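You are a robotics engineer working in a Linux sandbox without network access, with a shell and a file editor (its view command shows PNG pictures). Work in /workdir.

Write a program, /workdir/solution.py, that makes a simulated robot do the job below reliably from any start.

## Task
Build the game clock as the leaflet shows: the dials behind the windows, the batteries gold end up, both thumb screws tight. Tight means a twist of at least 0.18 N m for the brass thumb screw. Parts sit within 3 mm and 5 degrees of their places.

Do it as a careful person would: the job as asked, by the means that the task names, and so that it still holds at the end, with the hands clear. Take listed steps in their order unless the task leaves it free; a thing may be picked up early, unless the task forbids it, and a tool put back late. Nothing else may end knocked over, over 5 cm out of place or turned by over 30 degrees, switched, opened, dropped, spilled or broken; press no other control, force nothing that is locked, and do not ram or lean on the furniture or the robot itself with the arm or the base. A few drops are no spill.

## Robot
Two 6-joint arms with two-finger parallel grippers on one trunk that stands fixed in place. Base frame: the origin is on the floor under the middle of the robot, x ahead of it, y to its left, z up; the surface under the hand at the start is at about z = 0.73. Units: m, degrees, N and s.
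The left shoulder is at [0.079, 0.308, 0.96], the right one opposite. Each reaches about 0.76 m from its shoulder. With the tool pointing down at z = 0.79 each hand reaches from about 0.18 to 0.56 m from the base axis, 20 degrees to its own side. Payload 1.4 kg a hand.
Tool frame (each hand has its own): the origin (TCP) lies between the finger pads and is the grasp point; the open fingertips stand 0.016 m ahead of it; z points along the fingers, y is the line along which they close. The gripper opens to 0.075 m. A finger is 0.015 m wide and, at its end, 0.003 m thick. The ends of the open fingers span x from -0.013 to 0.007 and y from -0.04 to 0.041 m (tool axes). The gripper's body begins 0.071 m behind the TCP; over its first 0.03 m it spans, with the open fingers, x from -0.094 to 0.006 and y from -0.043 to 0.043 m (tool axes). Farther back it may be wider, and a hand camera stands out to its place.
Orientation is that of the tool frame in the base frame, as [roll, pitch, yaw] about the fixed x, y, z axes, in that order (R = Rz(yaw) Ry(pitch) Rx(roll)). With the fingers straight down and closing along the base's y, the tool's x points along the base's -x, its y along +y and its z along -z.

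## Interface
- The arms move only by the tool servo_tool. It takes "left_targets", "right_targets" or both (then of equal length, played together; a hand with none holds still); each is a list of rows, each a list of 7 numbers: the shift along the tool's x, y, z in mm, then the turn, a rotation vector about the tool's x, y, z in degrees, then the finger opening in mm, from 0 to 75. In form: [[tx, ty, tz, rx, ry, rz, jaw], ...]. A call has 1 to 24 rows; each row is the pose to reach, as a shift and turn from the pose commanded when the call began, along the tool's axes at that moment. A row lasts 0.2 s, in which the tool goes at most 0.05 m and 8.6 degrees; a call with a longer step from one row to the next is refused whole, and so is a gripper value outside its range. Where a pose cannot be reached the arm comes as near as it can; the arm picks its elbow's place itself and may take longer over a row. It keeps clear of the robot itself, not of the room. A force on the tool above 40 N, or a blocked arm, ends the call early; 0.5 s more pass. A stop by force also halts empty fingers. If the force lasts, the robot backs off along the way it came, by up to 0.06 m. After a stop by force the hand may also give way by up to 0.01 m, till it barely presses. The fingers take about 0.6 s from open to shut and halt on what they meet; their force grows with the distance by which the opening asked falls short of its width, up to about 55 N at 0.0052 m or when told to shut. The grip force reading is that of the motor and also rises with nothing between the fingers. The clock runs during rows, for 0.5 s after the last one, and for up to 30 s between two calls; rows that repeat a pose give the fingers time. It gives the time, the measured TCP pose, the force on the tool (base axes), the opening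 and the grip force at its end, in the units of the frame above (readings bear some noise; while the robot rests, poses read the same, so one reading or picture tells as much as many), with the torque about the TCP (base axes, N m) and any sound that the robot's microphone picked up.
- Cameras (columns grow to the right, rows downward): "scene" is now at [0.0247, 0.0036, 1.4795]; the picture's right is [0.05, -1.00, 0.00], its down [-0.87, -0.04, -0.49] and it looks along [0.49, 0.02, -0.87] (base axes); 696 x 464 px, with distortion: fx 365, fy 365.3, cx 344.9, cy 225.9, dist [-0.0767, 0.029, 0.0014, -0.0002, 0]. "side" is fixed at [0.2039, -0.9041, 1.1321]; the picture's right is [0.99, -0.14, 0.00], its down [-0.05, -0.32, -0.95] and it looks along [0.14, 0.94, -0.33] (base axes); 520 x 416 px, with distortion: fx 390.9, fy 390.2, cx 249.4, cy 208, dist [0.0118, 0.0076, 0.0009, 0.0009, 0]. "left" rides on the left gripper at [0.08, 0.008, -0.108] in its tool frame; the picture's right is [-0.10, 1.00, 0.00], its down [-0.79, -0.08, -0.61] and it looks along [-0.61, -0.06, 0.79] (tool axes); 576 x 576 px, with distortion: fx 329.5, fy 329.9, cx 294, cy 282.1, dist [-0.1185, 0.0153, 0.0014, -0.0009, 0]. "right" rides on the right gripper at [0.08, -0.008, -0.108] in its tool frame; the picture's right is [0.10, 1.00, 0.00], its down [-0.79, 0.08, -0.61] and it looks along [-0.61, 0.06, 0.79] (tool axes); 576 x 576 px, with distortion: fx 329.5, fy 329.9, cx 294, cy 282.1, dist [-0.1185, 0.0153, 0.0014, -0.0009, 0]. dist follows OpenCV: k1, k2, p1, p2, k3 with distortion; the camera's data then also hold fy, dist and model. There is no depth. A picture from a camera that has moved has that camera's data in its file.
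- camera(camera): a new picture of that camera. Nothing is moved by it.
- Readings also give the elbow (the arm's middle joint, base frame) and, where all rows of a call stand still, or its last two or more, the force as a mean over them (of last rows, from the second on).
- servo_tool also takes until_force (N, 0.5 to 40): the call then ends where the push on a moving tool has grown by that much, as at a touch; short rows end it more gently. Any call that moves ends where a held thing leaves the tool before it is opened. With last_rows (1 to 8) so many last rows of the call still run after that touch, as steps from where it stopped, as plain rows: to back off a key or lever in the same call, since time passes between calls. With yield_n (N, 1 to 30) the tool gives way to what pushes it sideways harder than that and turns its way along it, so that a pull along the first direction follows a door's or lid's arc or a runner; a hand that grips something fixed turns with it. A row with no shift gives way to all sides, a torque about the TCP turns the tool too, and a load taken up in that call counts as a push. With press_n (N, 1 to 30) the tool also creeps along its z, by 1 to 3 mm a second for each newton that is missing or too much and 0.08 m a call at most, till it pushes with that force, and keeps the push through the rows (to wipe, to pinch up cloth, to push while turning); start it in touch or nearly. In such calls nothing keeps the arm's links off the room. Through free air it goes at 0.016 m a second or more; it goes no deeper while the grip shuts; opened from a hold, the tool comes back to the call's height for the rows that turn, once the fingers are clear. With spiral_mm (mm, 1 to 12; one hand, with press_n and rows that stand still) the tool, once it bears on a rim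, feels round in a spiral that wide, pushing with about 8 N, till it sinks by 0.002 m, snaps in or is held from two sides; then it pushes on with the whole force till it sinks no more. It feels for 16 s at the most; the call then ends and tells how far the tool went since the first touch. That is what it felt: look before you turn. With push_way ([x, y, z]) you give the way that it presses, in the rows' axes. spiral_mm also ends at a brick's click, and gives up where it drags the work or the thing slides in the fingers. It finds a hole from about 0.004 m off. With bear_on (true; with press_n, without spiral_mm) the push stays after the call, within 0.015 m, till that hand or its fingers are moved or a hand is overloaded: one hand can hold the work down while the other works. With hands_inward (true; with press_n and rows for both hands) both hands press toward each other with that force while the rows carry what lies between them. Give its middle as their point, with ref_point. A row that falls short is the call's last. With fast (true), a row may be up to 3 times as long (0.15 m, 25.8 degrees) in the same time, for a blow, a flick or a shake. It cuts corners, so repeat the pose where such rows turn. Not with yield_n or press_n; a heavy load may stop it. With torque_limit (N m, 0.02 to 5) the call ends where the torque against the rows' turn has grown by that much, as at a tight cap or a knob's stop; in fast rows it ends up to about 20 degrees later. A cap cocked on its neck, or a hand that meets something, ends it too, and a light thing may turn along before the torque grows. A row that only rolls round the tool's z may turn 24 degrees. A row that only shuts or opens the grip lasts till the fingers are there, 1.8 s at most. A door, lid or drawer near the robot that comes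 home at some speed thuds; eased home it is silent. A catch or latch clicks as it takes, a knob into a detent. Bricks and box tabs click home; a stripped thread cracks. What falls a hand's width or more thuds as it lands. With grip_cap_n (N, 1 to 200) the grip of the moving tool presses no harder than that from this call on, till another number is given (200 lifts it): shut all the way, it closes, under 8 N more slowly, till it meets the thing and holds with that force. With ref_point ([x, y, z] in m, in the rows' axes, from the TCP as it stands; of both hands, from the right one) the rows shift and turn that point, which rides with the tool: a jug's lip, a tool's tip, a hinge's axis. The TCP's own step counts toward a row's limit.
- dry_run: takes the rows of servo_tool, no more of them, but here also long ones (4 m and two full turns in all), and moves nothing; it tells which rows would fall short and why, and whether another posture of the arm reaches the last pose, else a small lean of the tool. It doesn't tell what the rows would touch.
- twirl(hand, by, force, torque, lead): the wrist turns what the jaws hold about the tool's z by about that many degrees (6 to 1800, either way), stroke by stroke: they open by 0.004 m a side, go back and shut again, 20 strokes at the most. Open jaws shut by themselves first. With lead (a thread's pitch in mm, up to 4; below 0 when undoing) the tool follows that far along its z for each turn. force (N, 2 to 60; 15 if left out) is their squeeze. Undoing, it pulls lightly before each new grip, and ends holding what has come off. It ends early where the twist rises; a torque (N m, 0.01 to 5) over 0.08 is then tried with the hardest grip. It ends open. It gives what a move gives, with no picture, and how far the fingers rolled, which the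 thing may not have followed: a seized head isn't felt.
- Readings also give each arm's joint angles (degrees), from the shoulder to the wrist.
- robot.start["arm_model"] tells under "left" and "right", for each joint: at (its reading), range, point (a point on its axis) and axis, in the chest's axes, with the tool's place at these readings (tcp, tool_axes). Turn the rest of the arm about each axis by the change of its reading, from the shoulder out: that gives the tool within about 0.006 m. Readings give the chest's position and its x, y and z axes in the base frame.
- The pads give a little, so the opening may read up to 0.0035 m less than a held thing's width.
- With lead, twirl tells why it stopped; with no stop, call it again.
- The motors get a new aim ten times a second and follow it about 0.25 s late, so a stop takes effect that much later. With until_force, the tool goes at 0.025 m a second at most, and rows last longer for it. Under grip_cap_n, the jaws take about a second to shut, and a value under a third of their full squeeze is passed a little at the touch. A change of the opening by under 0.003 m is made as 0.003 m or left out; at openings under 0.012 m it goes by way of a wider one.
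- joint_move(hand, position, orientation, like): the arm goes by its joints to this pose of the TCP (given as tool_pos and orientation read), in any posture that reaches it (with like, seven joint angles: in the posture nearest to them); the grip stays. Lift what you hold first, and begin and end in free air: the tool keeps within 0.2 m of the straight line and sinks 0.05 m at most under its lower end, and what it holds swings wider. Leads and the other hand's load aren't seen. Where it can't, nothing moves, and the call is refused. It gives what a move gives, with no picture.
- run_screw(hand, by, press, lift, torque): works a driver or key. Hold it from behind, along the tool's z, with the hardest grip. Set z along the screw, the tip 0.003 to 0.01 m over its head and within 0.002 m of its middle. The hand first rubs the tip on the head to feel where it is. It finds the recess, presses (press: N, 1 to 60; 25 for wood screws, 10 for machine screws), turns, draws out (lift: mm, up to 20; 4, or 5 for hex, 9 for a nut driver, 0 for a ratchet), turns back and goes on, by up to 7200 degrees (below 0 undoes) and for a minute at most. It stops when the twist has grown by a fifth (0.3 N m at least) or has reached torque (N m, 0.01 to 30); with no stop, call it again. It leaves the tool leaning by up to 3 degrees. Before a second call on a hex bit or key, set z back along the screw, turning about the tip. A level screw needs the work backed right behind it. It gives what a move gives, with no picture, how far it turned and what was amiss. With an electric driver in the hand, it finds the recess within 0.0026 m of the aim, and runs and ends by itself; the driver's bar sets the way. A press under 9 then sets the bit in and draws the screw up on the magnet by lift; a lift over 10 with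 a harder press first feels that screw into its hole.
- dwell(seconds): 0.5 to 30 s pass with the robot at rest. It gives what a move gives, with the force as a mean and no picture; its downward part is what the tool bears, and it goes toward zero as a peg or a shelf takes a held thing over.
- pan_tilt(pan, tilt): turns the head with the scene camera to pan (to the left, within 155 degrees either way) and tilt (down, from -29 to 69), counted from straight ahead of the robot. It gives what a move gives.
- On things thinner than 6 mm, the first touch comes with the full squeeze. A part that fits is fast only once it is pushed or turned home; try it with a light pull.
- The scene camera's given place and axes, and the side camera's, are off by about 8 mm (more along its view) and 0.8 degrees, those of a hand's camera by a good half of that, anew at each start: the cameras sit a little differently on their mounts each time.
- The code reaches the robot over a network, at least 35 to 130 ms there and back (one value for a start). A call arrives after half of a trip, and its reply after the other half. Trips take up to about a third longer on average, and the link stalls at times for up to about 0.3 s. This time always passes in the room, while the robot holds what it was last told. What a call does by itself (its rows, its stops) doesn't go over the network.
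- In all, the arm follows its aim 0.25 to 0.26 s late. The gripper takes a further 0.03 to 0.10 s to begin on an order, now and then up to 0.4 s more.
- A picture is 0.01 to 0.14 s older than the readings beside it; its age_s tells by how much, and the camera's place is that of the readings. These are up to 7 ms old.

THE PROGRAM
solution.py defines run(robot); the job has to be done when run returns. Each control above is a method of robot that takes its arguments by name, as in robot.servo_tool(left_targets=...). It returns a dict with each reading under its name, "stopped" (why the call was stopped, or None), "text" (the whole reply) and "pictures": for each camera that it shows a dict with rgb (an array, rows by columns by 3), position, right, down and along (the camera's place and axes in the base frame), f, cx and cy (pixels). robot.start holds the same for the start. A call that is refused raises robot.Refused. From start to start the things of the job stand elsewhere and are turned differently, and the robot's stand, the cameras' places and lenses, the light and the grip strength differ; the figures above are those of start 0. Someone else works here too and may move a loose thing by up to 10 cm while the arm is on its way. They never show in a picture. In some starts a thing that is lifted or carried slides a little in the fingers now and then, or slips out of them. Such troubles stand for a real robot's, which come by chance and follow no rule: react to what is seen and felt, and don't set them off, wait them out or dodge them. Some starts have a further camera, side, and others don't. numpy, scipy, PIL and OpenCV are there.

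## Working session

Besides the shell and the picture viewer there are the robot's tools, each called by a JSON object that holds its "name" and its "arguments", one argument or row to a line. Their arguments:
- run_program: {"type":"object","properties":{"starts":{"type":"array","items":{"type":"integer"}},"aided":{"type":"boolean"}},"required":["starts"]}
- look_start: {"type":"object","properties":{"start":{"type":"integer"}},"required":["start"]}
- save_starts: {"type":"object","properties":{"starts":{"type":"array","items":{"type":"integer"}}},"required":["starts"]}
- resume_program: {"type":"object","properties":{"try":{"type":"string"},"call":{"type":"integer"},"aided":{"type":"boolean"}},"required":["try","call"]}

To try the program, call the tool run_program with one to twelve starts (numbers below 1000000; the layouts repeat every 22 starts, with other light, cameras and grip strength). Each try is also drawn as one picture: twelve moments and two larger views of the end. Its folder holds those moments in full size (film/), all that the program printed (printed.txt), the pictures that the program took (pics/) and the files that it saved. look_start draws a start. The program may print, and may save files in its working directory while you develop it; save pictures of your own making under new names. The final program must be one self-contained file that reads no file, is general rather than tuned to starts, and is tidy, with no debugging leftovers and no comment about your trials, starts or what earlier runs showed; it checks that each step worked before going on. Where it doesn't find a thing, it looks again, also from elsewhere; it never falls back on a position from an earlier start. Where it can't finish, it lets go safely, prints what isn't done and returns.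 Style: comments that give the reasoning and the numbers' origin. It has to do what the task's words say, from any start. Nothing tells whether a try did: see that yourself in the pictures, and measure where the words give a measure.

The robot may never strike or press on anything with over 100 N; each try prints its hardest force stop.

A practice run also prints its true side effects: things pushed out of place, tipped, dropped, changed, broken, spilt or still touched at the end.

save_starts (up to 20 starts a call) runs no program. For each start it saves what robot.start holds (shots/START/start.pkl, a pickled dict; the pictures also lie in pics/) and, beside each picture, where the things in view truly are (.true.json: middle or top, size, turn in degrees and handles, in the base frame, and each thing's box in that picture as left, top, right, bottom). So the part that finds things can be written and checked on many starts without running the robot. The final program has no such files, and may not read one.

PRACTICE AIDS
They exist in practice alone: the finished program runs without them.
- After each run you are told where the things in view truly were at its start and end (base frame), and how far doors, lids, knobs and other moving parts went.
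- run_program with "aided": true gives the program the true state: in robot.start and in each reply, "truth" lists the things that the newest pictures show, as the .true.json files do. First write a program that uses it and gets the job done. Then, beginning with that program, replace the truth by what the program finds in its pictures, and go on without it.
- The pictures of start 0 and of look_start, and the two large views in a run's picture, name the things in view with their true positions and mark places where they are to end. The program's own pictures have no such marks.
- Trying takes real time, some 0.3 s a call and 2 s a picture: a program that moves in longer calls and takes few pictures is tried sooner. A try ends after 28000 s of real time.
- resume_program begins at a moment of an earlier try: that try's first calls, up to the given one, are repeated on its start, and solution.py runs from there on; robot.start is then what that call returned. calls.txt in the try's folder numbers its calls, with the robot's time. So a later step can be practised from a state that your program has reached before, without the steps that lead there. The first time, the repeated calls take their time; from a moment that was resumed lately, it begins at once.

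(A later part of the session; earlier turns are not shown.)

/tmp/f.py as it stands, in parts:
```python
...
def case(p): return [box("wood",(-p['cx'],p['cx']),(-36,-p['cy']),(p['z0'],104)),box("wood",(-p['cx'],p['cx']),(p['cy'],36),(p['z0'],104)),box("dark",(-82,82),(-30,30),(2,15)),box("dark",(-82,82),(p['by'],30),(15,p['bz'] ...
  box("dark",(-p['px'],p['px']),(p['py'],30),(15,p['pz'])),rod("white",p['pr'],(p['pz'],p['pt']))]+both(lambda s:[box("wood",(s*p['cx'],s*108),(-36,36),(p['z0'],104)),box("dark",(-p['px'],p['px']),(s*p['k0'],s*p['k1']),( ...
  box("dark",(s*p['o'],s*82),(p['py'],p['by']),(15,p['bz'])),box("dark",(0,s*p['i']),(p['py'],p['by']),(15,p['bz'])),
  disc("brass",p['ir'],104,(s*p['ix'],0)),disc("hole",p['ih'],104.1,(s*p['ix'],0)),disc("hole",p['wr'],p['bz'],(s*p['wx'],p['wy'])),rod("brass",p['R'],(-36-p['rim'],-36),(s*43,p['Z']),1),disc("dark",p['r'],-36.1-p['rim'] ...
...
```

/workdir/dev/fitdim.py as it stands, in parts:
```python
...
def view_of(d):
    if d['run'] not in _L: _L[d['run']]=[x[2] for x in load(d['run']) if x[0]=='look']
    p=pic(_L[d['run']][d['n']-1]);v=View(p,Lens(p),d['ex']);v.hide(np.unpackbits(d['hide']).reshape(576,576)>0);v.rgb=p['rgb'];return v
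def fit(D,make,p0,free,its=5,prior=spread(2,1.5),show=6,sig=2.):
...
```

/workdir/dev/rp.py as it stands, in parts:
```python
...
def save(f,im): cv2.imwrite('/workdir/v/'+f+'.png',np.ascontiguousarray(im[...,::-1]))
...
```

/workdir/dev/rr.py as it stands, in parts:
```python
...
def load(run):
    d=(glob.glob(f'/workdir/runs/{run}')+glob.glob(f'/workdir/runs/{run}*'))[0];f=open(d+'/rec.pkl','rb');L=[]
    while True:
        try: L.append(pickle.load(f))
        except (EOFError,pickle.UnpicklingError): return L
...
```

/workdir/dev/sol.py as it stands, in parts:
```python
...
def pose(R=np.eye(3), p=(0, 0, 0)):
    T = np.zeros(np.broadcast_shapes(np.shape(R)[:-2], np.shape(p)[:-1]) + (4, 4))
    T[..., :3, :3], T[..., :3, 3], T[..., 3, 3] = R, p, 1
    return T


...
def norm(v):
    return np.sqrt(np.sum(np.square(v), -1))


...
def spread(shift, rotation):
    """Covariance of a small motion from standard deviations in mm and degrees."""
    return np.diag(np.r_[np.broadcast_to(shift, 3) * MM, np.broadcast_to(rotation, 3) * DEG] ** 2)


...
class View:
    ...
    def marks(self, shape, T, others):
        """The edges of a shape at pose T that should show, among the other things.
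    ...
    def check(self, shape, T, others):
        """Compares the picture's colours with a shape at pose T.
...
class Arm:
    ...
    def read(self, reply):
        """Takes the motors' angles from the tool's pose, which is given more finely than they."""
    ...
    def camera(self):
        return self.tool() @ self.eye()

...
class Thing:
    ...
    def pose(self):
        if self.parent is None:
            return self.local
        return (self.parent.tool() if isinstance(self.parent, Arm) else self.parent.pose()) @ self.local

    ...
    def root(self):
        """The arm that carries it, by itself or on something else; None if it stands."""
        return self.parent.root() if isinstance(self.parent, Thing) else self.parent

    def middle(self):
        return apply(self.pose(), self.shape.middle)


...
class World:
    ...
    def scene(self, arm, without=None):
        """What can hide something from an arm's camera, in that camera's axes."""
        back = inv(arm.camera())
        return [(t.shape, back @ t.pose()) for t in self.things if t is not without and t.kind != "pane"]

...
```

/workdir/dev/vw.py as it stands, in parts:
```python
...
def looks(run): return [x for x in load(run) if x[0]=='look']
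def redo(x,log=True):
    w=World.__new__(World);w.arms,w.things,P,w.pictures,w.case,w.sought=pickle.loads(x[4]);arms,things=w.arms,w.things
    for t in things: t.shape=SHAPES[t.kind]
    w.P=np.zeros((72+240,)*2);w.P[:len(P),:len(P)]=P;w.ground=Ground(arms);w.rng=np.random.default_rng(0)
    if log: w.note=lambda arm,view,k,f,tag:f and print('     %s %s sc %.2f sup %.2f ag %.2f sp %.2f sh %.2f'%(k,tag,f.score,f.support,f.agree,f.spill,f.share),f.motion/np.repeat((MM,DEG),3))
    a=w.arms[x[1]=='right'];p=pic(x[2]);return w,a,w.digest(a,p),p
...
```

```bash
cd /workdir/dev; grep -n -B8 -A8 "made out" ../runs/031_start10/log.txt | cut -c1-130; grep -v peck ../runs/031_start1/log.txt | sed -n 1,75p | cut -c1-130;  python vw.py 031_start10 76 77 78 79 80 81 82 83 84 | grep "look\|black" | cut -c1-140
```

```text
133-  hold True False case False [0.1, 0.0, -0.1, 0.0, -0.0, -0.0]
134-  peck 0 mouth 6.0 drop 0.0 [-0.3, -0.1, 1.0, -0.0, -0.2, -0.2]
135-  seated True False 4 [-0.2, -0.1, 0.8, 0.2, -0.1, -0.2]
136-== the black plunger (part 8) | call 244 look 76 t 503 cpu 72
137-black plunger right cost 0.0 18 tilt 0/0 skew 0 t 503.1
138-  look 0 True False [1.9, 0.2, -0.4, 0.0, 0.1, 0.0]
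139-  look 1 False False [1.9, 0.2, -0.4, 0.0, 0.1, -0.0]
140-  look 2 False False [1.9, 0.2, -0.4, 0.0, 0.1, -0.0]
141:Trouble: the black plunger can't be made out from above it.
142-== the black plunger (part 8) | call 257 look 81 t 529 cpu 75
143-black plunger right cost 0.0 18 tilt 0/0 skew 0 t 528.8
144-  look 0 True False [2.0, -0.9, -0.1, 0.0, -0.2, -0.0]
145-  look 1 True False [2.1, -0.9, -0.0, 0.0, -0.2, -0.0]
146-  look 2 False False [2.1, -0.9, -0.0, 0.0, -0.2, -0.0]
147-  miss [0.4, -1.1, -0.8, 0.2, 0.1, -0.0]
148-  width 21.8 of 23.8, 53 N
149-  hold True False case False [4.6, 0.4, -6.6, 0.3, -1.8, 0.0]
   case 4 [630. -61. 783.] yaw -98 tilt 0
   holder 4 [364. 266. 741.] yaw -91 tilt 0
   battery 4 [471.  44. 755.] yaw -38 tilt 0
   white plunger 4 [489. -17. 750.] yaw -22 tilt 0
   black plunger 4 [454. 496. 750.] yaw -23 tilt 0
   top 4 [ 663. -356.  744.] yaw -93 tilt 0
   holder 4 [ 354. -334.  741.] yaw 89 tilt 0
   rocker rest 4 [394. -35. 736.] yaw 89 tilt 0
   movement 4 [ 431. -468.  768.] yaw 76 tilt 0
   battery 4 [ 346. -142.  755.] yaw 66 tilt 0
   screw 4 [ 397. -161.  738.] yaw 73 tilt 68
   rocker 4 [ 534. -310.  734.] yaw -115 tilt 0
   movement 4 [464. 299. 768.] yaw -105 tilt 0
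   screw 3 [327. 116. 739.] yaw 35 tilt 66
   pane holder 2 [539. 230. 740.] yaw -96 tilt 0
   pane 0 [539. 230. 778.] yaw -96 tilt 0
== finding the case | call 46 look 18 t 129 cpu 26
facing 20.0
== choosing its place | call 46 look 18 t 129 cpu 26
site (array([0.32, 0.04]), -90, ['screw']) [13.5 11.8 70.2]
== moving the case | call 46 look 18 t 129 cpu 38
screw right cost 4.5 None tilt 6/6 skew 0 t 129.3
  look 0 True False [-0.9, -0.2, 1.6, 0.6, 6.8, -1.0]
  look 1 True False [-0.6, -0.0, 1.6, 0.5, 6.4, -0.9]
  look 2 True False [-0.4, -0.0, 1.4, 0.5, 5.9, -0.9]
  miss [-2.3, -0.5, 0.1, -0.0, 0.0, 0.3]
  miss [1.6, 0.6, -2.1, -0.2, -0.1, 0.1]
  miss [2.3, 1.3, -1.1, -0.4, 0.2, -0.4]
  miss [-0.7, -2.7, 3.0, 0.1, -0.2, 0.1]
Trouble: the hand does not get down to the screw.
== choosing its place | call 67 look 22 t 185 cpu 41
site (array([0.32, 0.04]), -90, ['screw']) [13.4 13.4 72. ]
== moving the case | call 67 look 22 t 185 cpu 50
screw right cost 4.4 None tilt 25/26 skew 0 t 180.6
  look 0 True False [-3.5, -2.1, 1.9, 0.0, -0.1, 0.0]
  look 1 True False [-3.8, -2.1, 1.8, 0.0, 0.4, 0.0]
  look 2 True False [-4.7, -2.8, 4.5, -6.8, -3.8, -5.7]
Trouble: the screw lies otherwise than it seemed.
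== choosing its place | call 76 look 25 t 215 cpu 52
site (array([0.32, 0.04]), -90, ['screw']) [13.6 11.8 70.8]
== moving the case | call 76 look 25 t 215 cpu 62
screw right cost 4.5 None tilt 29/26 skew 0 t 214.6
  look 0 True False [-1.4, -1.1, -2.5, -6.4, -2.2, 5.4]
Trouble: the screw lies otherwise than it seemed.
== choosing its place | call 80 look 26 t 237 cpu 64
site (array([0.32, 0.06]), -90, ['screw']) [13.7 12.2 72.5]
== moving the case | call 80 look 26 t 237 cpu 73
screw right cost 4.6 None tilt 47/46 skew 0 t 236.9
  look 0 True False [-0.6, 0.1, -0.1, 0.1, 0.9, 0.0]
  look 1 True False [-0.6, 0.1, -0.0, 0.1, 1.0, 0.0]
  look 2 True False [-0.5, 0.3, 0.1, 0.1, 0.9, 0.0]
  miss [-0.6, -0.7, -0.1, 0.2, 0.0, -0.2]
  width 22.1 of 23.6, 54 N
  hold True False case False [7.4, 0.2, -6.1, 0.0, -10.3, -0.0]
  hold True False case True [0.2, -0.0, 0.6, -0.0, -0.4, -0.0]
  down [0.9, -0.6, -2.2, -0.1, 0.2, -0.4]
  put True [-5.4, -2.3, 7.2, -4.7, 1.4, -91.3]
== moving the case | call 99 look 32 t 286 cpu 77
case right cost 5.1 None tilt 50/50 skew 0 t 286.1
  look 0 False True [0.0, 0.0, 0.0, 0.0, 0.0, 0.0]
  look 1 True False [0.0, -0.0, -0.0, -0.0, 0.0, 0.0]
  look 2 True False [0.0, -0.0, -0.0, 0.0, 0.0, 0.0]
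  miss [-2.2, 1.1, -0.4, -0.3, -0.2, 0.1]
  miss [-1.8, 0.5, -1.1, -0.2, -0.7, 0.3]
  width 11.9 of 12.0, 54 N
  hold True False case True [0.2, 0.5, -0.2, 0.8, -0.1, 0.1]
  hold True False case True [-0.0, -0.1, 0.0, 0.1, 0.0, 0.0]
  down [1.5, 1.5, -0.9, -0.3, 0.2, 0.0]
  put True [-1.4, -1.5, 0.0, -0.4, -0.2, 0.4]
== moving the case | call 121 look 38 t 325 cpu 79
case right cost 0.0 0 tilt 10/10 skew 0 t 325.0
  look 0 True False [-0.7, 0.6, 0.2, -0.2, -0.3, 0.2]
  look 1 True False [-0.8, 0.6, 0.2, -0.3, -0.4, 0.2]
  look 2 True False [-0.8, 0.6, 0.2, -0.3, -0.4, 0.2]
  miss [-0.7, -0.8, 1.5, 0.1, -0.3, 0.1]
331 looks
look 76
     black plunger old sc 0.61 sup 0.61 ag 0.83 sp 0.00 sh 1.00 [ 0.01 -1.03 -0.31 -0.12 -0.09 -0.76]
     black plunger old sc 0.61 sup 0.61 ag 0.83 sp 0.00 sh 1.00 [ 0.01 -1.03 -0.31 -0.12 -0.09 -0.76]
     black plunger new0 0 sc 0.94 sup 0.94 ag 0.84 sp 0.00 sh 1.00 [-0.84  0.2  -0.37  0.07  0.04 -0.33]
     black plunger new1 0 sc 0.55 sup 0.81 ag 0.98 sp 0.15 sh 1.00 [-1.53  0.2  -0.66 -0.03  2.01  0.58]
     black plunger new2 0 sc 0.60 sup 0.68 ag 0.94 sp 0.06 sh 1.00 [-0.14  1.32 -0.12  0.02  0.04 -0.18]
look 77
     black plunger old sc 0.51 sup 0.51 ag 0.83 sp 0.00 sh 1.00 [-0.08  0.09 -0.28  0.1  -0.02 -1.82]
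     black plunger old sc 0.51 sup 0.51 ag 0.83 sp 0.00 sh 1.00 [-0.08  0.1  -0.26  0.1  -0.02 -2.53]
     black plunger new0 0 sc 0.59 sup 0.59 ag 0.81 sp 0.00 sh 1.00 [  0.52   0.32  -0.32   0.05  -0.05 -13.09]
     black plunger new1 0 sc 0.38 sup 0.67 ag 0.98 sp 0.17 sh 1.00 [-2.6   0.34 -0.85 -0.03  3.98  1.13]
     black plunger new1 0 sc 0.49 sup 0.64 ag 0.99 sp 0.10 sh 1.00 [-2.88  0.41 -1.28 -0.06  3.65  1.05]
look 78
     black plunger old sc 0.35 sup 0.45 ag 0.82 sp 0.07 sh 1.00 [ -0.1    0.27  -0.39   0.03   0.03 -15.49]
     black plunger old sc 0.35 sup 0.45 ag 0.82 sp 0.07 sh 1.00 [ -0.1    0.27  -0.39   0.03   0.03 -15.49]
     black plunger new0 0 sc 0.58 sup 0.65 ag 0.80 sp 0.05 sh 1.00 [  1.37  -0.36  -0.24   0.04   0.02 -15.55]
     black plunger new1 0 sc 0.56 sup 0.68 ag 0.95 sp 0.08 sh 1.00 [ 0.16 -0.1   0.48 -0.04 -0.01 -0.01]
     black plunger new1 0 sc 0.08 sup 0.56 ag 0.98 sp 0.26 sh 1.00 [ 4.93  0.48 -1.31 -0.01 -8.18 -2.36]
     black plunger new0 0 sc 0.54 sup 0.92 ag 0.96 sp 0.21 sh 0.44 [ 0.23 -5.42  0.    0.01 -0.01  0.03]
     black plunger new1 0 sc -0.26 sup 0.48 ag 0.95 sp 0.39 sh 0.76 [-2.29 -0.43  1.54  0.03  7.32  2.1 ]
look 79
     black plunger old sc 0.35 sup 0.35 ag 0.84 sp 0.00 sh 1.00 [-0.44  0.02 -0.21  0.01  0.03 -0.08]
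     black plunger old sc 0.35 sup 0.35 ag 0.84 sp 0.00 sh 1.00 [-0.45  0.03 -0.22  0.01  0.03 -0.12]
     black plunger new0 0 sc 0.56 sup 0.56 ag 0.87 sp 0.00 sh 1.00 [-0.29  0.2  -0.13  0.08 -0.03  1.7 ]
     black plunger new1 0 sc 0.50 sup 0.65 ag 0.99 sp 0.09 sh 1.00 [-0.38  0.73 -2.53 -0.03  2.01  0.58]
look 80
     black plunger old sc 0.71 sup 0.71 ag 0.86 sp 0.01 sh 1.00 [ 0.28 -0.26 -1.29 -0.11  0.02 -6.4 ]
     black plunger old sc 0.77 sup 0.79 ag 0.85 sp 0.03 sh 1.00 [ 0.15  0.06 -0.34  0.03  0.02 -2.18]
     black plunger new0 0 sc 0.64 sup 0.64 ag 0.86 sp 0.01 sh 1.00 [-0.15 -0.03 -0.24 -0.03 -0.01 12.9 ]
     black plunger new1 0 sc -0.10 sup 0.65 ag 0.96 sp 0.40 sh 1.00 [ 0.92  0.72 -2.4  -0.03 -2.63 -0.75]
look 81
     black plunger old sc 0.62 sup 0.62 ag 0.84 sp 0.00 sh 1.00 [-0.54  0.03 -0.24  0.05  0.    0.61]
     black plunger old sc 0.62 sup 0.62 ag 0.85 sp 0.00 sh 1.00 [-0.52 -0.01 -0.23  0.03 -0.    0.58]
     black plunger new0 0 sc 0.89 sup 0.89 ag 0.84 sp 0.00 sh 1.00 [ 0.56 -0.58 -0.18 -0.05 -0.06 -4.08]
     black plunger new1 0 sc 0.74 sup 0.84 ag 0.98 sp 0.07 sh 1.00 [ 0.08  0.4  -1.36 -0.03 -0.94 -0.27]
     black plunger new1 0 sc 0.51 sup 0.64 ag 0.97 sp 0.08 sh 1.00 [ 2.35  0.18 -0.6  -0.04 -2.22 -0.64]
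     black plunger new2 0 sc 0.54 sup 0.60 ag 0.95 sp 0.05 sh 1.00 [ 0.19 -1.8  -0.06 -0.03 -0.03 -0.27]
look 82
     black plunger old sc 0.64 sup 0.64 ag 0.85 sp 0.00 sh 1.00 [ 0.    0.06 -0.27 -0.04 -0.03 17.19]
     black plunger old sc 0.64 sup 0.64 ag 0.85 sp 0.00 sh 1.00 [ 0.    0.06 -0.27 -0.04 -0.03 17.19]
     black plunger new0 0 sc 0.70 sup 0.70 ag 0.84 sp 0.00 sh 1.00 [ 0.26 -0.21 -0.17 -0.01  0.03 20.77]
     black plunger new1 0 sc 0.50 sup 0.66 ag 0.98 sp 0.10 sh 1.00 [ 1.83  0.61 -1.92 -0.03 -3.09 -0.88]
look 83
     black plunger old sc 0.52 sup 0.52 ag 0.79 sp 0.00 sh 1.00 [  0.32  -0.23  -0.22   0.    -0.1  -16.53]
     black plunger old sc 0.52 sup 0.52 ag 0.79 sp 0.00 sh 1.00 [  0.32  -0.23  -0.22   0.    -0.1  -16.53]
     black plunger new0 0 sc 0.54 sup 0.54 ag 0.79 sp 0.00 sh 1.00 [  1.54  -1.26  -0.19   0.01  -0.09 -17.35]
     black plunger new1 0 sc 0.59 sup 0.67 ag 0.96 sp 0.06 sh 1.00 [-0.15 -0.12  0.56 -0.04 -0.43 -0.12]
look 84
     black plunger old sc 0.46 sup 0.46 ag 0.88 sp 0.00 sh 0.83 [ 1.15  0.19 -2.06  0.25 -0.28 -0.  ]
     black plunger old sc 0.46 sup 0.46 ag 0.88 sp 0.00 sh 0.83 [ 1.14  0.19 -2.07  0.25 -0.28 -0.  ]
     black plunger old sc 1.00 sup 1.00 ag 0.95 sp 0.00 sh 0.85 [ 1.39  0.26 -5.85  0.19  3.02  0.01]
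```

View /workdir/v/a.png

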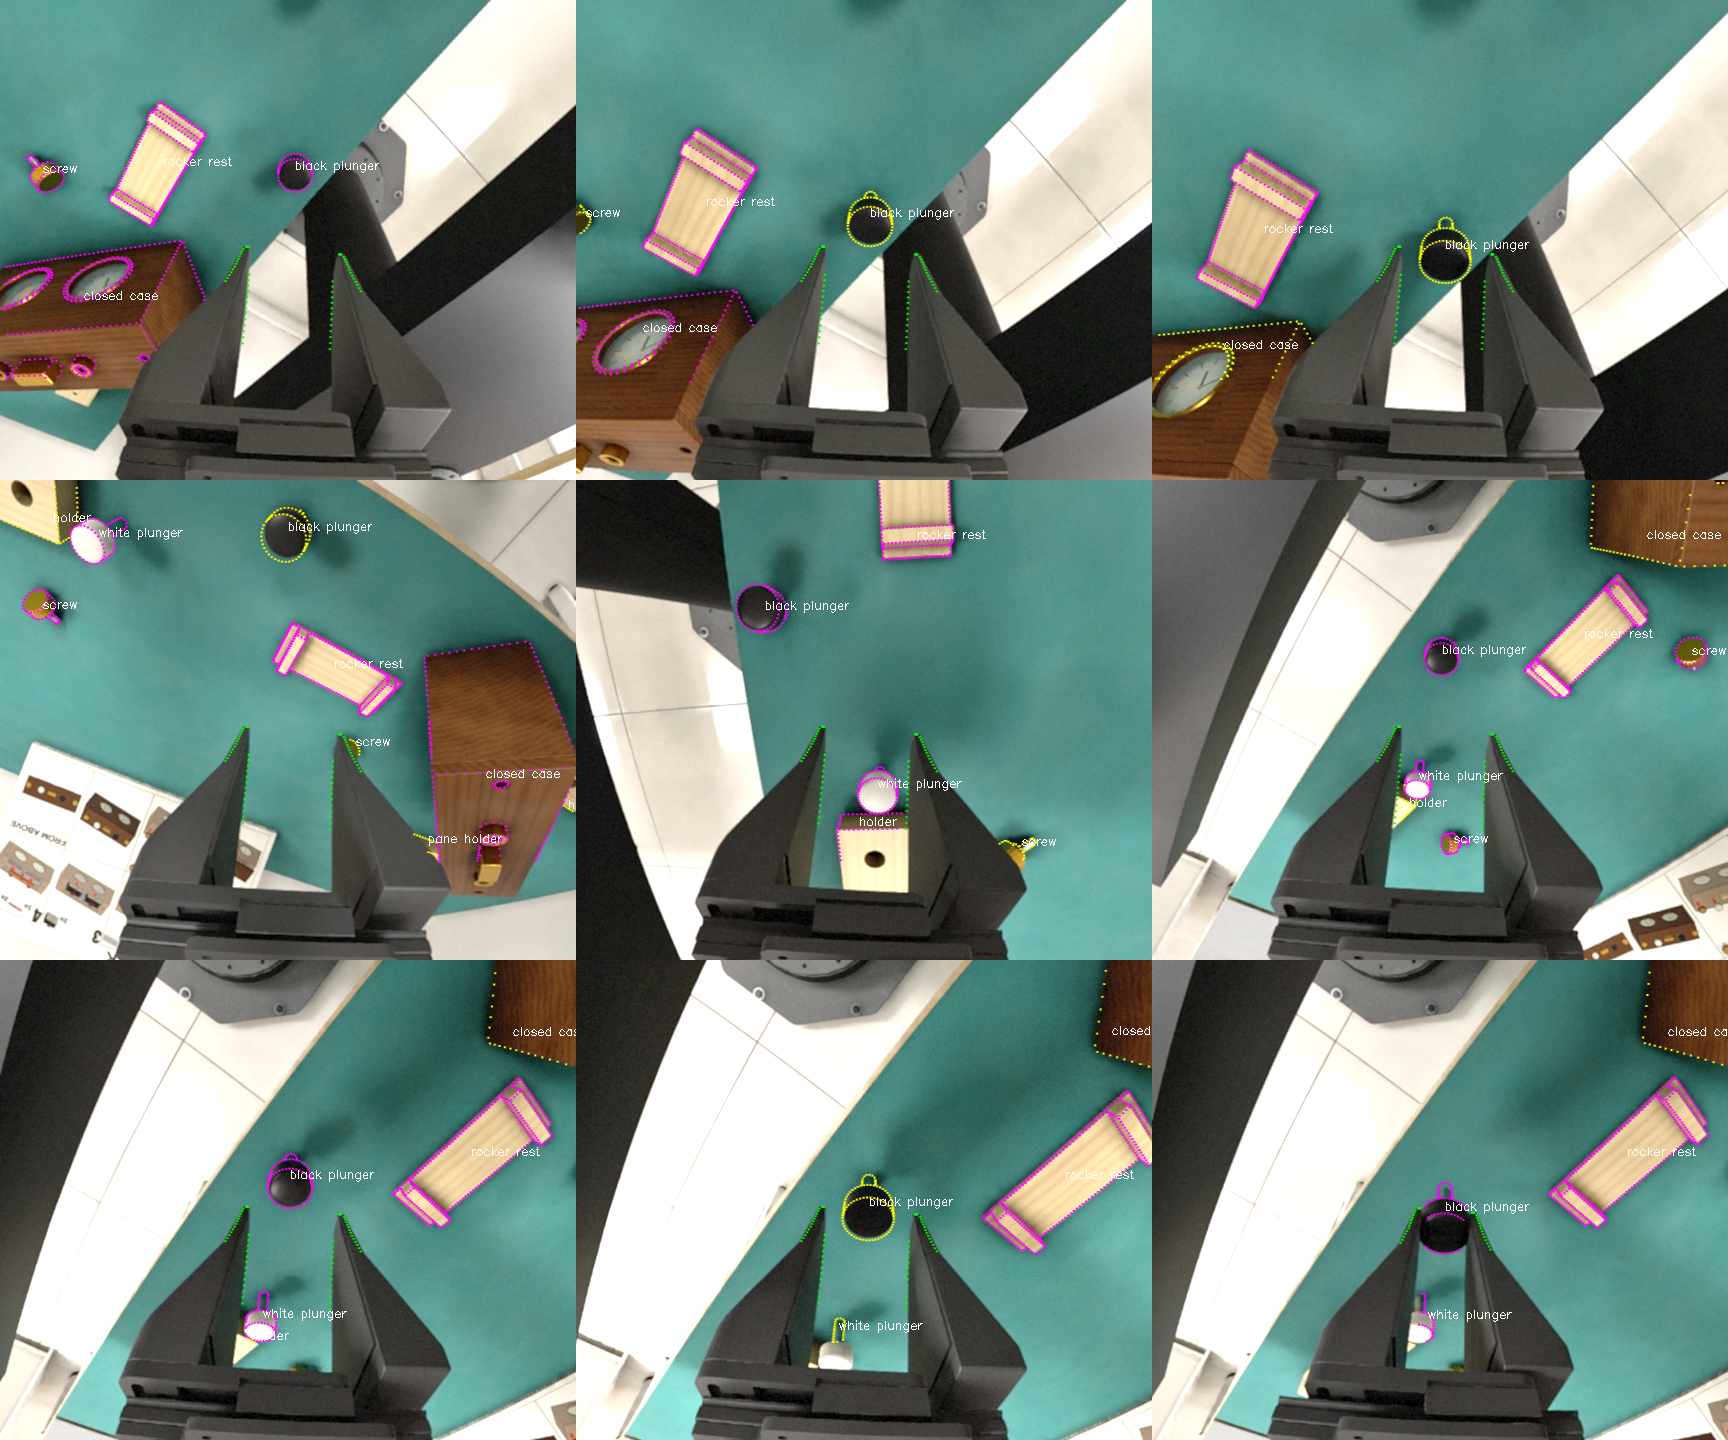

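```bash
cd /workdir/dev; python vw.py 031_start10 78:230,190,120 83:230,190,120 84:230,190,120 79:230,0,120 80:130,70,120 92:230,190,120 q >/dev/null; cp ../v/a.png ../v/b.png; python vw.py 031_start10 78:230,190,120 83:230,190,120 84:230,190,120 79:230,0,120 80:130,70,120 92:230,190,120 q raw > /dev/null; python -c "
import cv2,numpy as np
a,b=cv2.imread('../v/a.png'),cv2.imread('../v/b.png');cv2.imwrite('../v/a.png',cv2.resize(np.vstack([a[:576],b[:576],a[576:],b[576:]]),None,fx=.55,fy=.55,interpolation=cv2.INTER_AREA))"
```

```text
(no output)
```

View /workdir/v/a.png

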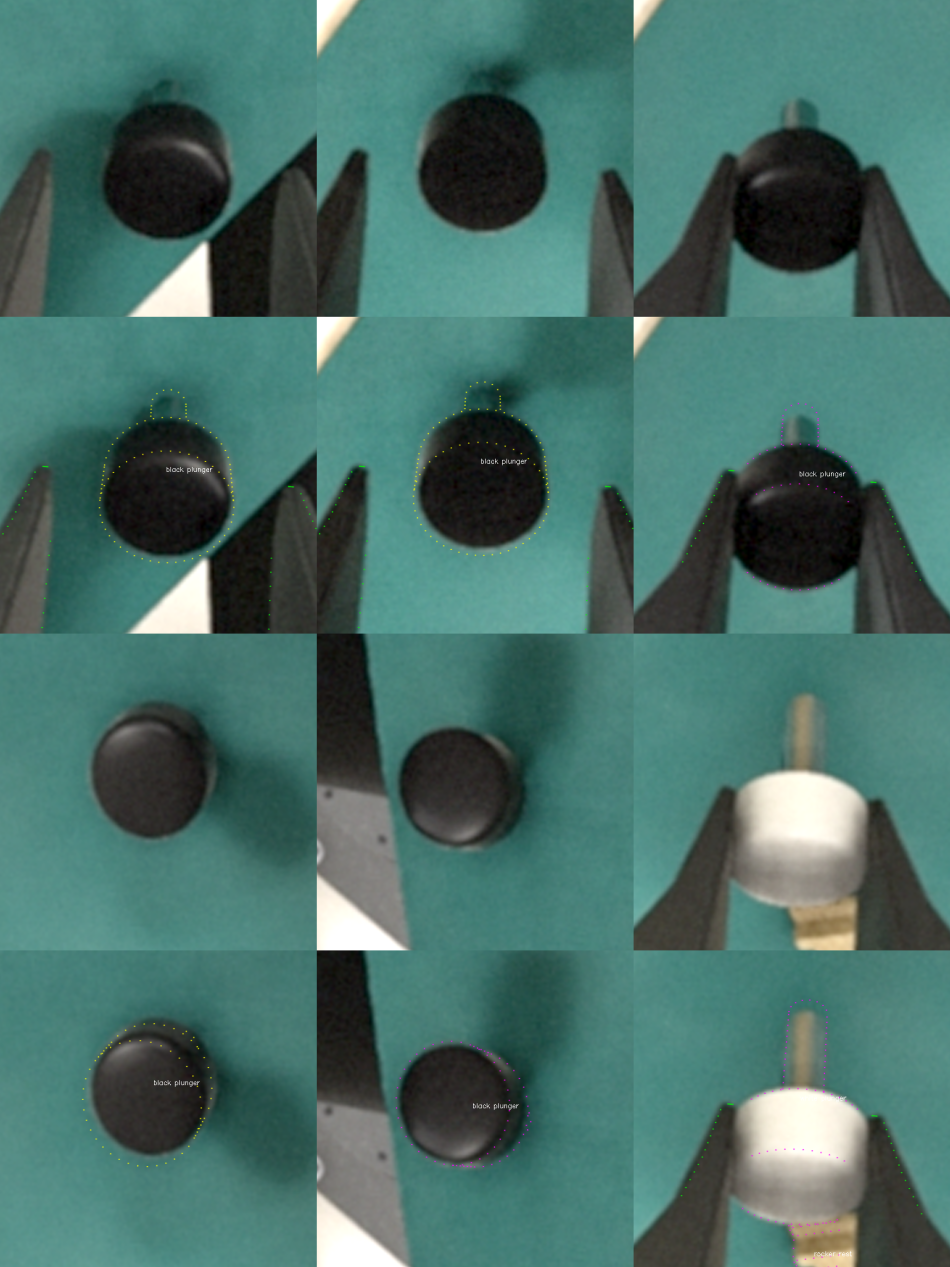

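```bash
cd /workdir/dev; ls -t | head -60 | tr '\n' ' '; grep -l "\.dev" *.py; grep -l "\.fit" *.py
```

```text
lagplot2.py lagplot.py lag.pkl lagdata.py fl.py col.pkl col.py __pycache__ sol.py mock.py t40.py rig.py rect.py lag2.py lag.py rr.py where.py runner.py vw.py t33.py t32.py t31.py t30.py zm.py pl.py fake.py cal.py hyp.py rp.py fitdim.py sh.py ed.py t25.py t24.py t23.py t22.py t21.py t20.py sh2.py lay_all.py t13.py t12.py t11.py V7.pkl t10.py t9.py t8.py t7.py t6.py t5.py 006_start48.pnp 006_start4.pnp 006_start26.pnp t4.py t3.py x.py V4.pkl t2.py edge0.py t1.py fitdim.py
pl.py
sol.py
hyp.py
sol.py
zm.py
```

```bash
cd /workdir/dev; cat fitdim.py | head -70
```

```text
"""fits part dimensions to close views: each view has its own pose, dims are shared"""
from rr import *
def collect(runs,out):
    D=[]
    for run in runs:
        def each(w,a,v,p):
            for t in w.things:
                if t.seen==w.pictures:
                    T=inv(a.camera())@t.pose();o=[(x.kind,inv(a.camera())@x.pose()) for x in w.things if x is not t and x.kind!='pane']
                    D.append(dict(kind=t.kind,T=T,cam=a.camera(),others=o,run=run,n=w.pictures,hide=np.packbits(v.labels==UNSEEN),ex=v.exposure,share=v.check(t.shape,T,w.scene(a,t))[2],run_pose=t.pose()))
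        play(run,each)
    pickle.dump(D,open(out,'wb'))
_L={}
def view_of(d):
    if d['run'] not in _L: _L[d['run']]=[x[2] for x in load(d['run']) if x[0]=='look']
    p=pic(_L[d['run']][d['n']-1]);v=View(p,Lens(p),d['ex']);v.hide(np.unpackbits(d['hide']).reshape(576,576)>0);v.rgb=p['rgb'];return v
def fit(D,make,p0,free,its=5,prior=spread(2,1.5),show=6,sig=2.):
    p=dict(p0);V=[view_of(d) for d in D];Ts=[d['T'].copy() for d in D];n=len(free)
    for it in range(its):
        S=Shape(make(p));Sd=[Shape(make({**p,k:p[k]+.01})) for k in free];A=np.eye(n)/sig**2;b=np.array([(p0[k]-p[k]) for k in free])/sig**2;keep=[];res=[];sup=[]
        for d,v,T in zip(D,V,Ts):
            o=[(SHAPES[k],X) for k,X in d['others']]
            pts,ac,st,pl=v.marks(S,T,o);piece,spot=v.dev;px,nr,J=v.slopes(T,pts,ac);reach=4 if it<2 else 2.5
            off,s=v.crossings(px,nr,st,pl,reach);pick=np.arange(len(J)),(s*np.exp(-(off/reach)**2)).argmax(1);off,s=off[pick],s[pick]
            W=s*np.where(pl,.4,1)/(1+(off/(1.5 if it<2 else .7))**2)/.5**2;W/=max(1,W.sum()/4/100)
            Jd=np.stack([np.sum(J[:,:3]*(x.place(piece,spot)-pts),1)/.01 for x in Sd],1) if n else np.zeros((len(J),0))
            Pi=np.linalg.inv(prior);App=J.T@(J*W[:,None])+Pi;Apd=J.T@(Jd*W[:,None]);bp=J.T@(W*off)+Pi@gap(T,d['T'])
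            A+=Jd.T@(Jd*W[:,None])-Apd.T@np.linalg.solve(App,Apd);b+=Jd.T@(W*off)-Apd.T@np.linalg.solve(App,bp);keep.append((App,Apd,bp));res+=list(off[s>.3]);sup.append(np.mean((s>.3)&(abs(off)<1.2)))
        x=np.linalg.solve(A,b)
        for k,dx in zip(free,x): p[k]+=dx
        for i,(App,Apd,bp) in enumerate(keep): Ts[i]=Ts[i]@nudge(np.linalg.solve(App,bp-Apd@x))
    sd=np.sqrt(np.diag(np.linalg.inv(A)));print(D[0]['kind'],len(D),'mad %.2f sup %.2f'%(np.median(np.abs(res)),np.mean(sup)),' '.join('%s %.2f(%.2f)'%(k,p[k],e) for k,e in zip(free,sd)))
    S=Shape(make(p));ims=[]
    for d,v,T in list(zip(D,V,Ts))[:show]:
        uv=v.lens.project(apply(T,S.body));c=(uv.min(0)+uv.max(0))/2;r=(uv.max(0)-uv.min(0)).max()*.58;N=1680//show;k=N/(2*r);M=np.array([[k,0,N/2-k*c[0]],[0,k,N/2-k*c[1]]])
        im=cv2.warpAffine(bright(v.rgb,v.exposure),M,(N,N),flags=cv2.INTER_CUBIC)
        for u in v.lens.project(apply(T,v.marks(S,T,[(SHAPES[k],X) for k,X in d['others']])[0]))@M[:,:2].T+M[:,2]: cv2.circle(im,tuple((u*16).astype(int)),10,(255,0,255),-1,cv2.LINE_AA,4)
        ims.append(im)
    return p,np.hstack(ims+[ims[0]*0]*(show-len(ims))),Ts
def best(D,kind,n=14,share=.6): return sorted([d for d in D if d['kind']==kind and d['share']>share],key=lambda d:norm(d['T'][:3,3]))[:n]
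```

```bash
cd /workdir/dev; cat > fd2.py <<'E'
from vw import *
import fitdim
def collect(runs):
    D=[]
    for run in runs:
        for i,x in enumerate(looks(run)[:170]):
            if i<14: continue
            w0=pickle.loads(x[4]);a=w0[0][x[1]=='right']
            near=[t for t in w0[1] if t.kind in('black plunger','white plunger','screw','closed case','top','battery') and norm(t.middle()-a.camera()[:3,3])<.24]
            if not near: continue
            w,a,v,p=redo(x,False)
            for t in w.things:
                if norm(t.middle()-a.camera()[:3,3])<.25:
                    T=inv(a.camera())@t.pose();o=[(y.kind,inv(a.camera())@y.pose()) for y in w.things if y is not t and y.kind!='pane']
                    D.append(dict(kind=t.kind,T=T,cam=a.camera(),others=o,run=run,n=i+1,hide=np.packbits(v.labels==UNSEEN),ex=v.exposure,share=v.check(t.shape,T,w.scene(a,t))[2],pose=t.pose(),where='hand' if t.root() else 'case' if t.parent else 'table',case=w.case.pose() if w.case else None,caseseen=w.case and w.case.seen==w.pictures,seen=t.seen==w.pictures,nseen=sum(y.seen==w.pictures for y in w.things)))
    pickle.dump(D,open('fd2.pkl','wb'));print(len(D))
collect(['031_start0','031_start1','031_start10'])
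E
time python fd2.py; cat > fd3.py <<'E'
from fitdim import *
D=pickle.load(open('fd2.pkl','rb'));ims=[]
for kind,col,x in (('black plunger','dark',-43),('white plunger','white',43)):
    S=[]
    for d in D:
        if d['kind']==kind and d['share']>.8 and d['nseen']>=2:
            if d['where']=='table' and d['pose'][2,2]>.99: d['T']=inv(d['cam'])@pose(p=(*d['pose'][:2,3],TABLE));S.append(d)
            elif d['where']=='case' and d['caseseen']: d['T']=inv(d['cam'])@d['case']@pose(p=np.array([x,0,100])*MM);S.append(d)
    for where in('table','case'):
        s=[d for d in S if d['where']==where];s=s[::len(s)//20+1]
        p,im,_=fit(s,lambda p:[rod(col,p['r'],(p['a'],p['b'])),rod('steel',p['s'],(0,p['a']))],dict(r=11.9,a=28,b=40,s=3.7),list('rabs'),prior=spread((1.5,1.5,.3),.3),show=8);ims.append(im)
save('a',np.vstack(ims))
E
python fd3.py
```

```text
1346
real	1m53.305s
user	1m52.638s
sys	0m0.798s
Traceback (most recent call last):
  File "/workdir/dev/fd3.py", line 11, in <module>
    p,im,_=fit(s,lambda p:[rod(col,p['r'],(p['a'],p['b'])),rod('steel',p['s'],(0,p['a']))],dict(r=11.9,a=28,b=40,s=3.7),list('rabs'),prior=spread((1.5,1.5,.3),.3),show=8);ims.append(im)
           ~~~^^^^^^^^^^^^^^^^^^^^^^^^^^^^^^^^^^^^^^^^^^^^^^^^^^^^^^^^^^^^^^^^^^^^^^^^^^^^^^^^^^^^^^^^^^^^^^^^^^^^^^^^^^^^^^^^^^^^^^^^^^^^^^^^^^^^^^^^^^^^^^^^^^^^^^^^^^^^
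  File "/workdir/dev/fitdim.py", line 24, in fit
    off,s=v.crossings(px,nr,st,pl,reach);pick=np.arange(len(J)),(s*np.exp(-(off/reach)**2)).argmax(1);off,s=off[pick],s[pick]
          ~~~~~~~~~~~^^^^^^^^^^^^^^^^^^^
  File "/workdir/dev/sol.py", line 565, in crossings
    profile = profile + cv2.remap(self.features, at.astype(np.float32), None, cv2.INTER_LINEAR,
                        ~~~~~~~~~^^^^^^^^^^^^^^^^^^^^^^^^^^^^^^^^^^^^^^^^^^^^^^^^^^^^^^^^^^^^^^
cv2.error: OpenCV(4.12.0) /io/opencv/modules/imgproc/src/imgwarp.cpp:1703: error: (-215:Assertion failed) !_map1.empty() in function 'remap'
```

View /workdir/v/a.png

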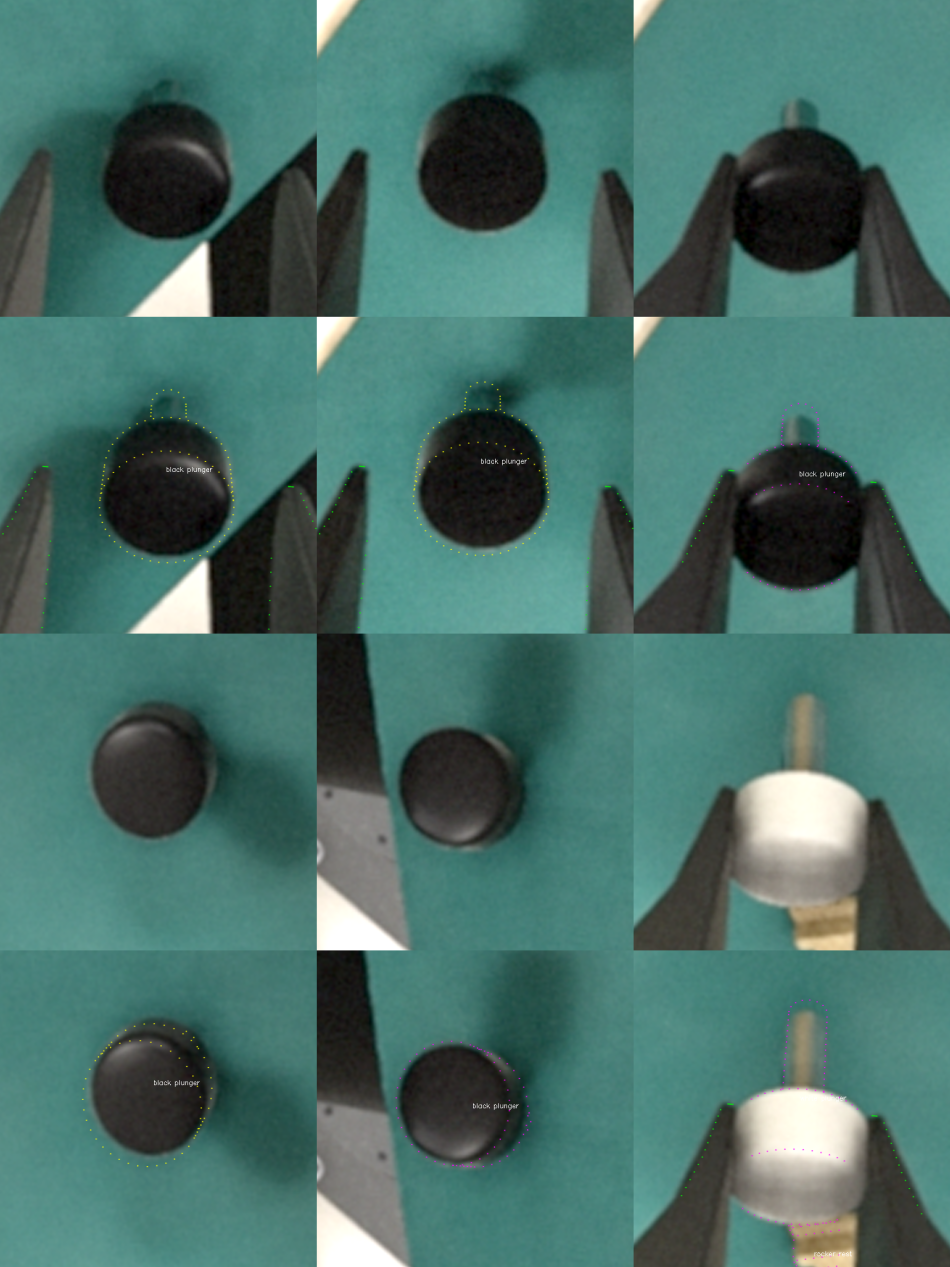

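```bash
cd /workdir/dev; python - <<'E'
s=open('fd3.py').read()
s=s.replace("s=[d for d in S if d['where']==where];s=s[::len(s)//20+1]","s=[d for d in S if d['where']==where];s=s[::len(s)//30+1];s=[d for d in s if len(view_of(d).marks(SHAPES[kind],d['T'],[(SHAPES[k],X) for k,X in d['others']])[0])>25]")
open('fd3.py','w').write(s)
E
python fd3.py
```

```text
black plunger 11 mad 0.19 sup 0.73 r 11.51(0.03) a 28.97(0.37) b 39.93(0.33) s 3.81(0.13)
black plunger 24 mad 0.35 sup 0.71 r 11.74(0.04) a 24.69(0.47) b 36.14(0.43) s 3.70(2.00)
white plunger 12 mad 0.18 sup 0.80 r 12.01(0.03) a 26.61(0.29) b 37.54(0.27) s 3.26(0.13)
white plunger 16 mad 0.17 sup 0.86 r 12.11(0.03) a 25.17(0.36) b 35.94(0.33) s 3.70(2.00)
```

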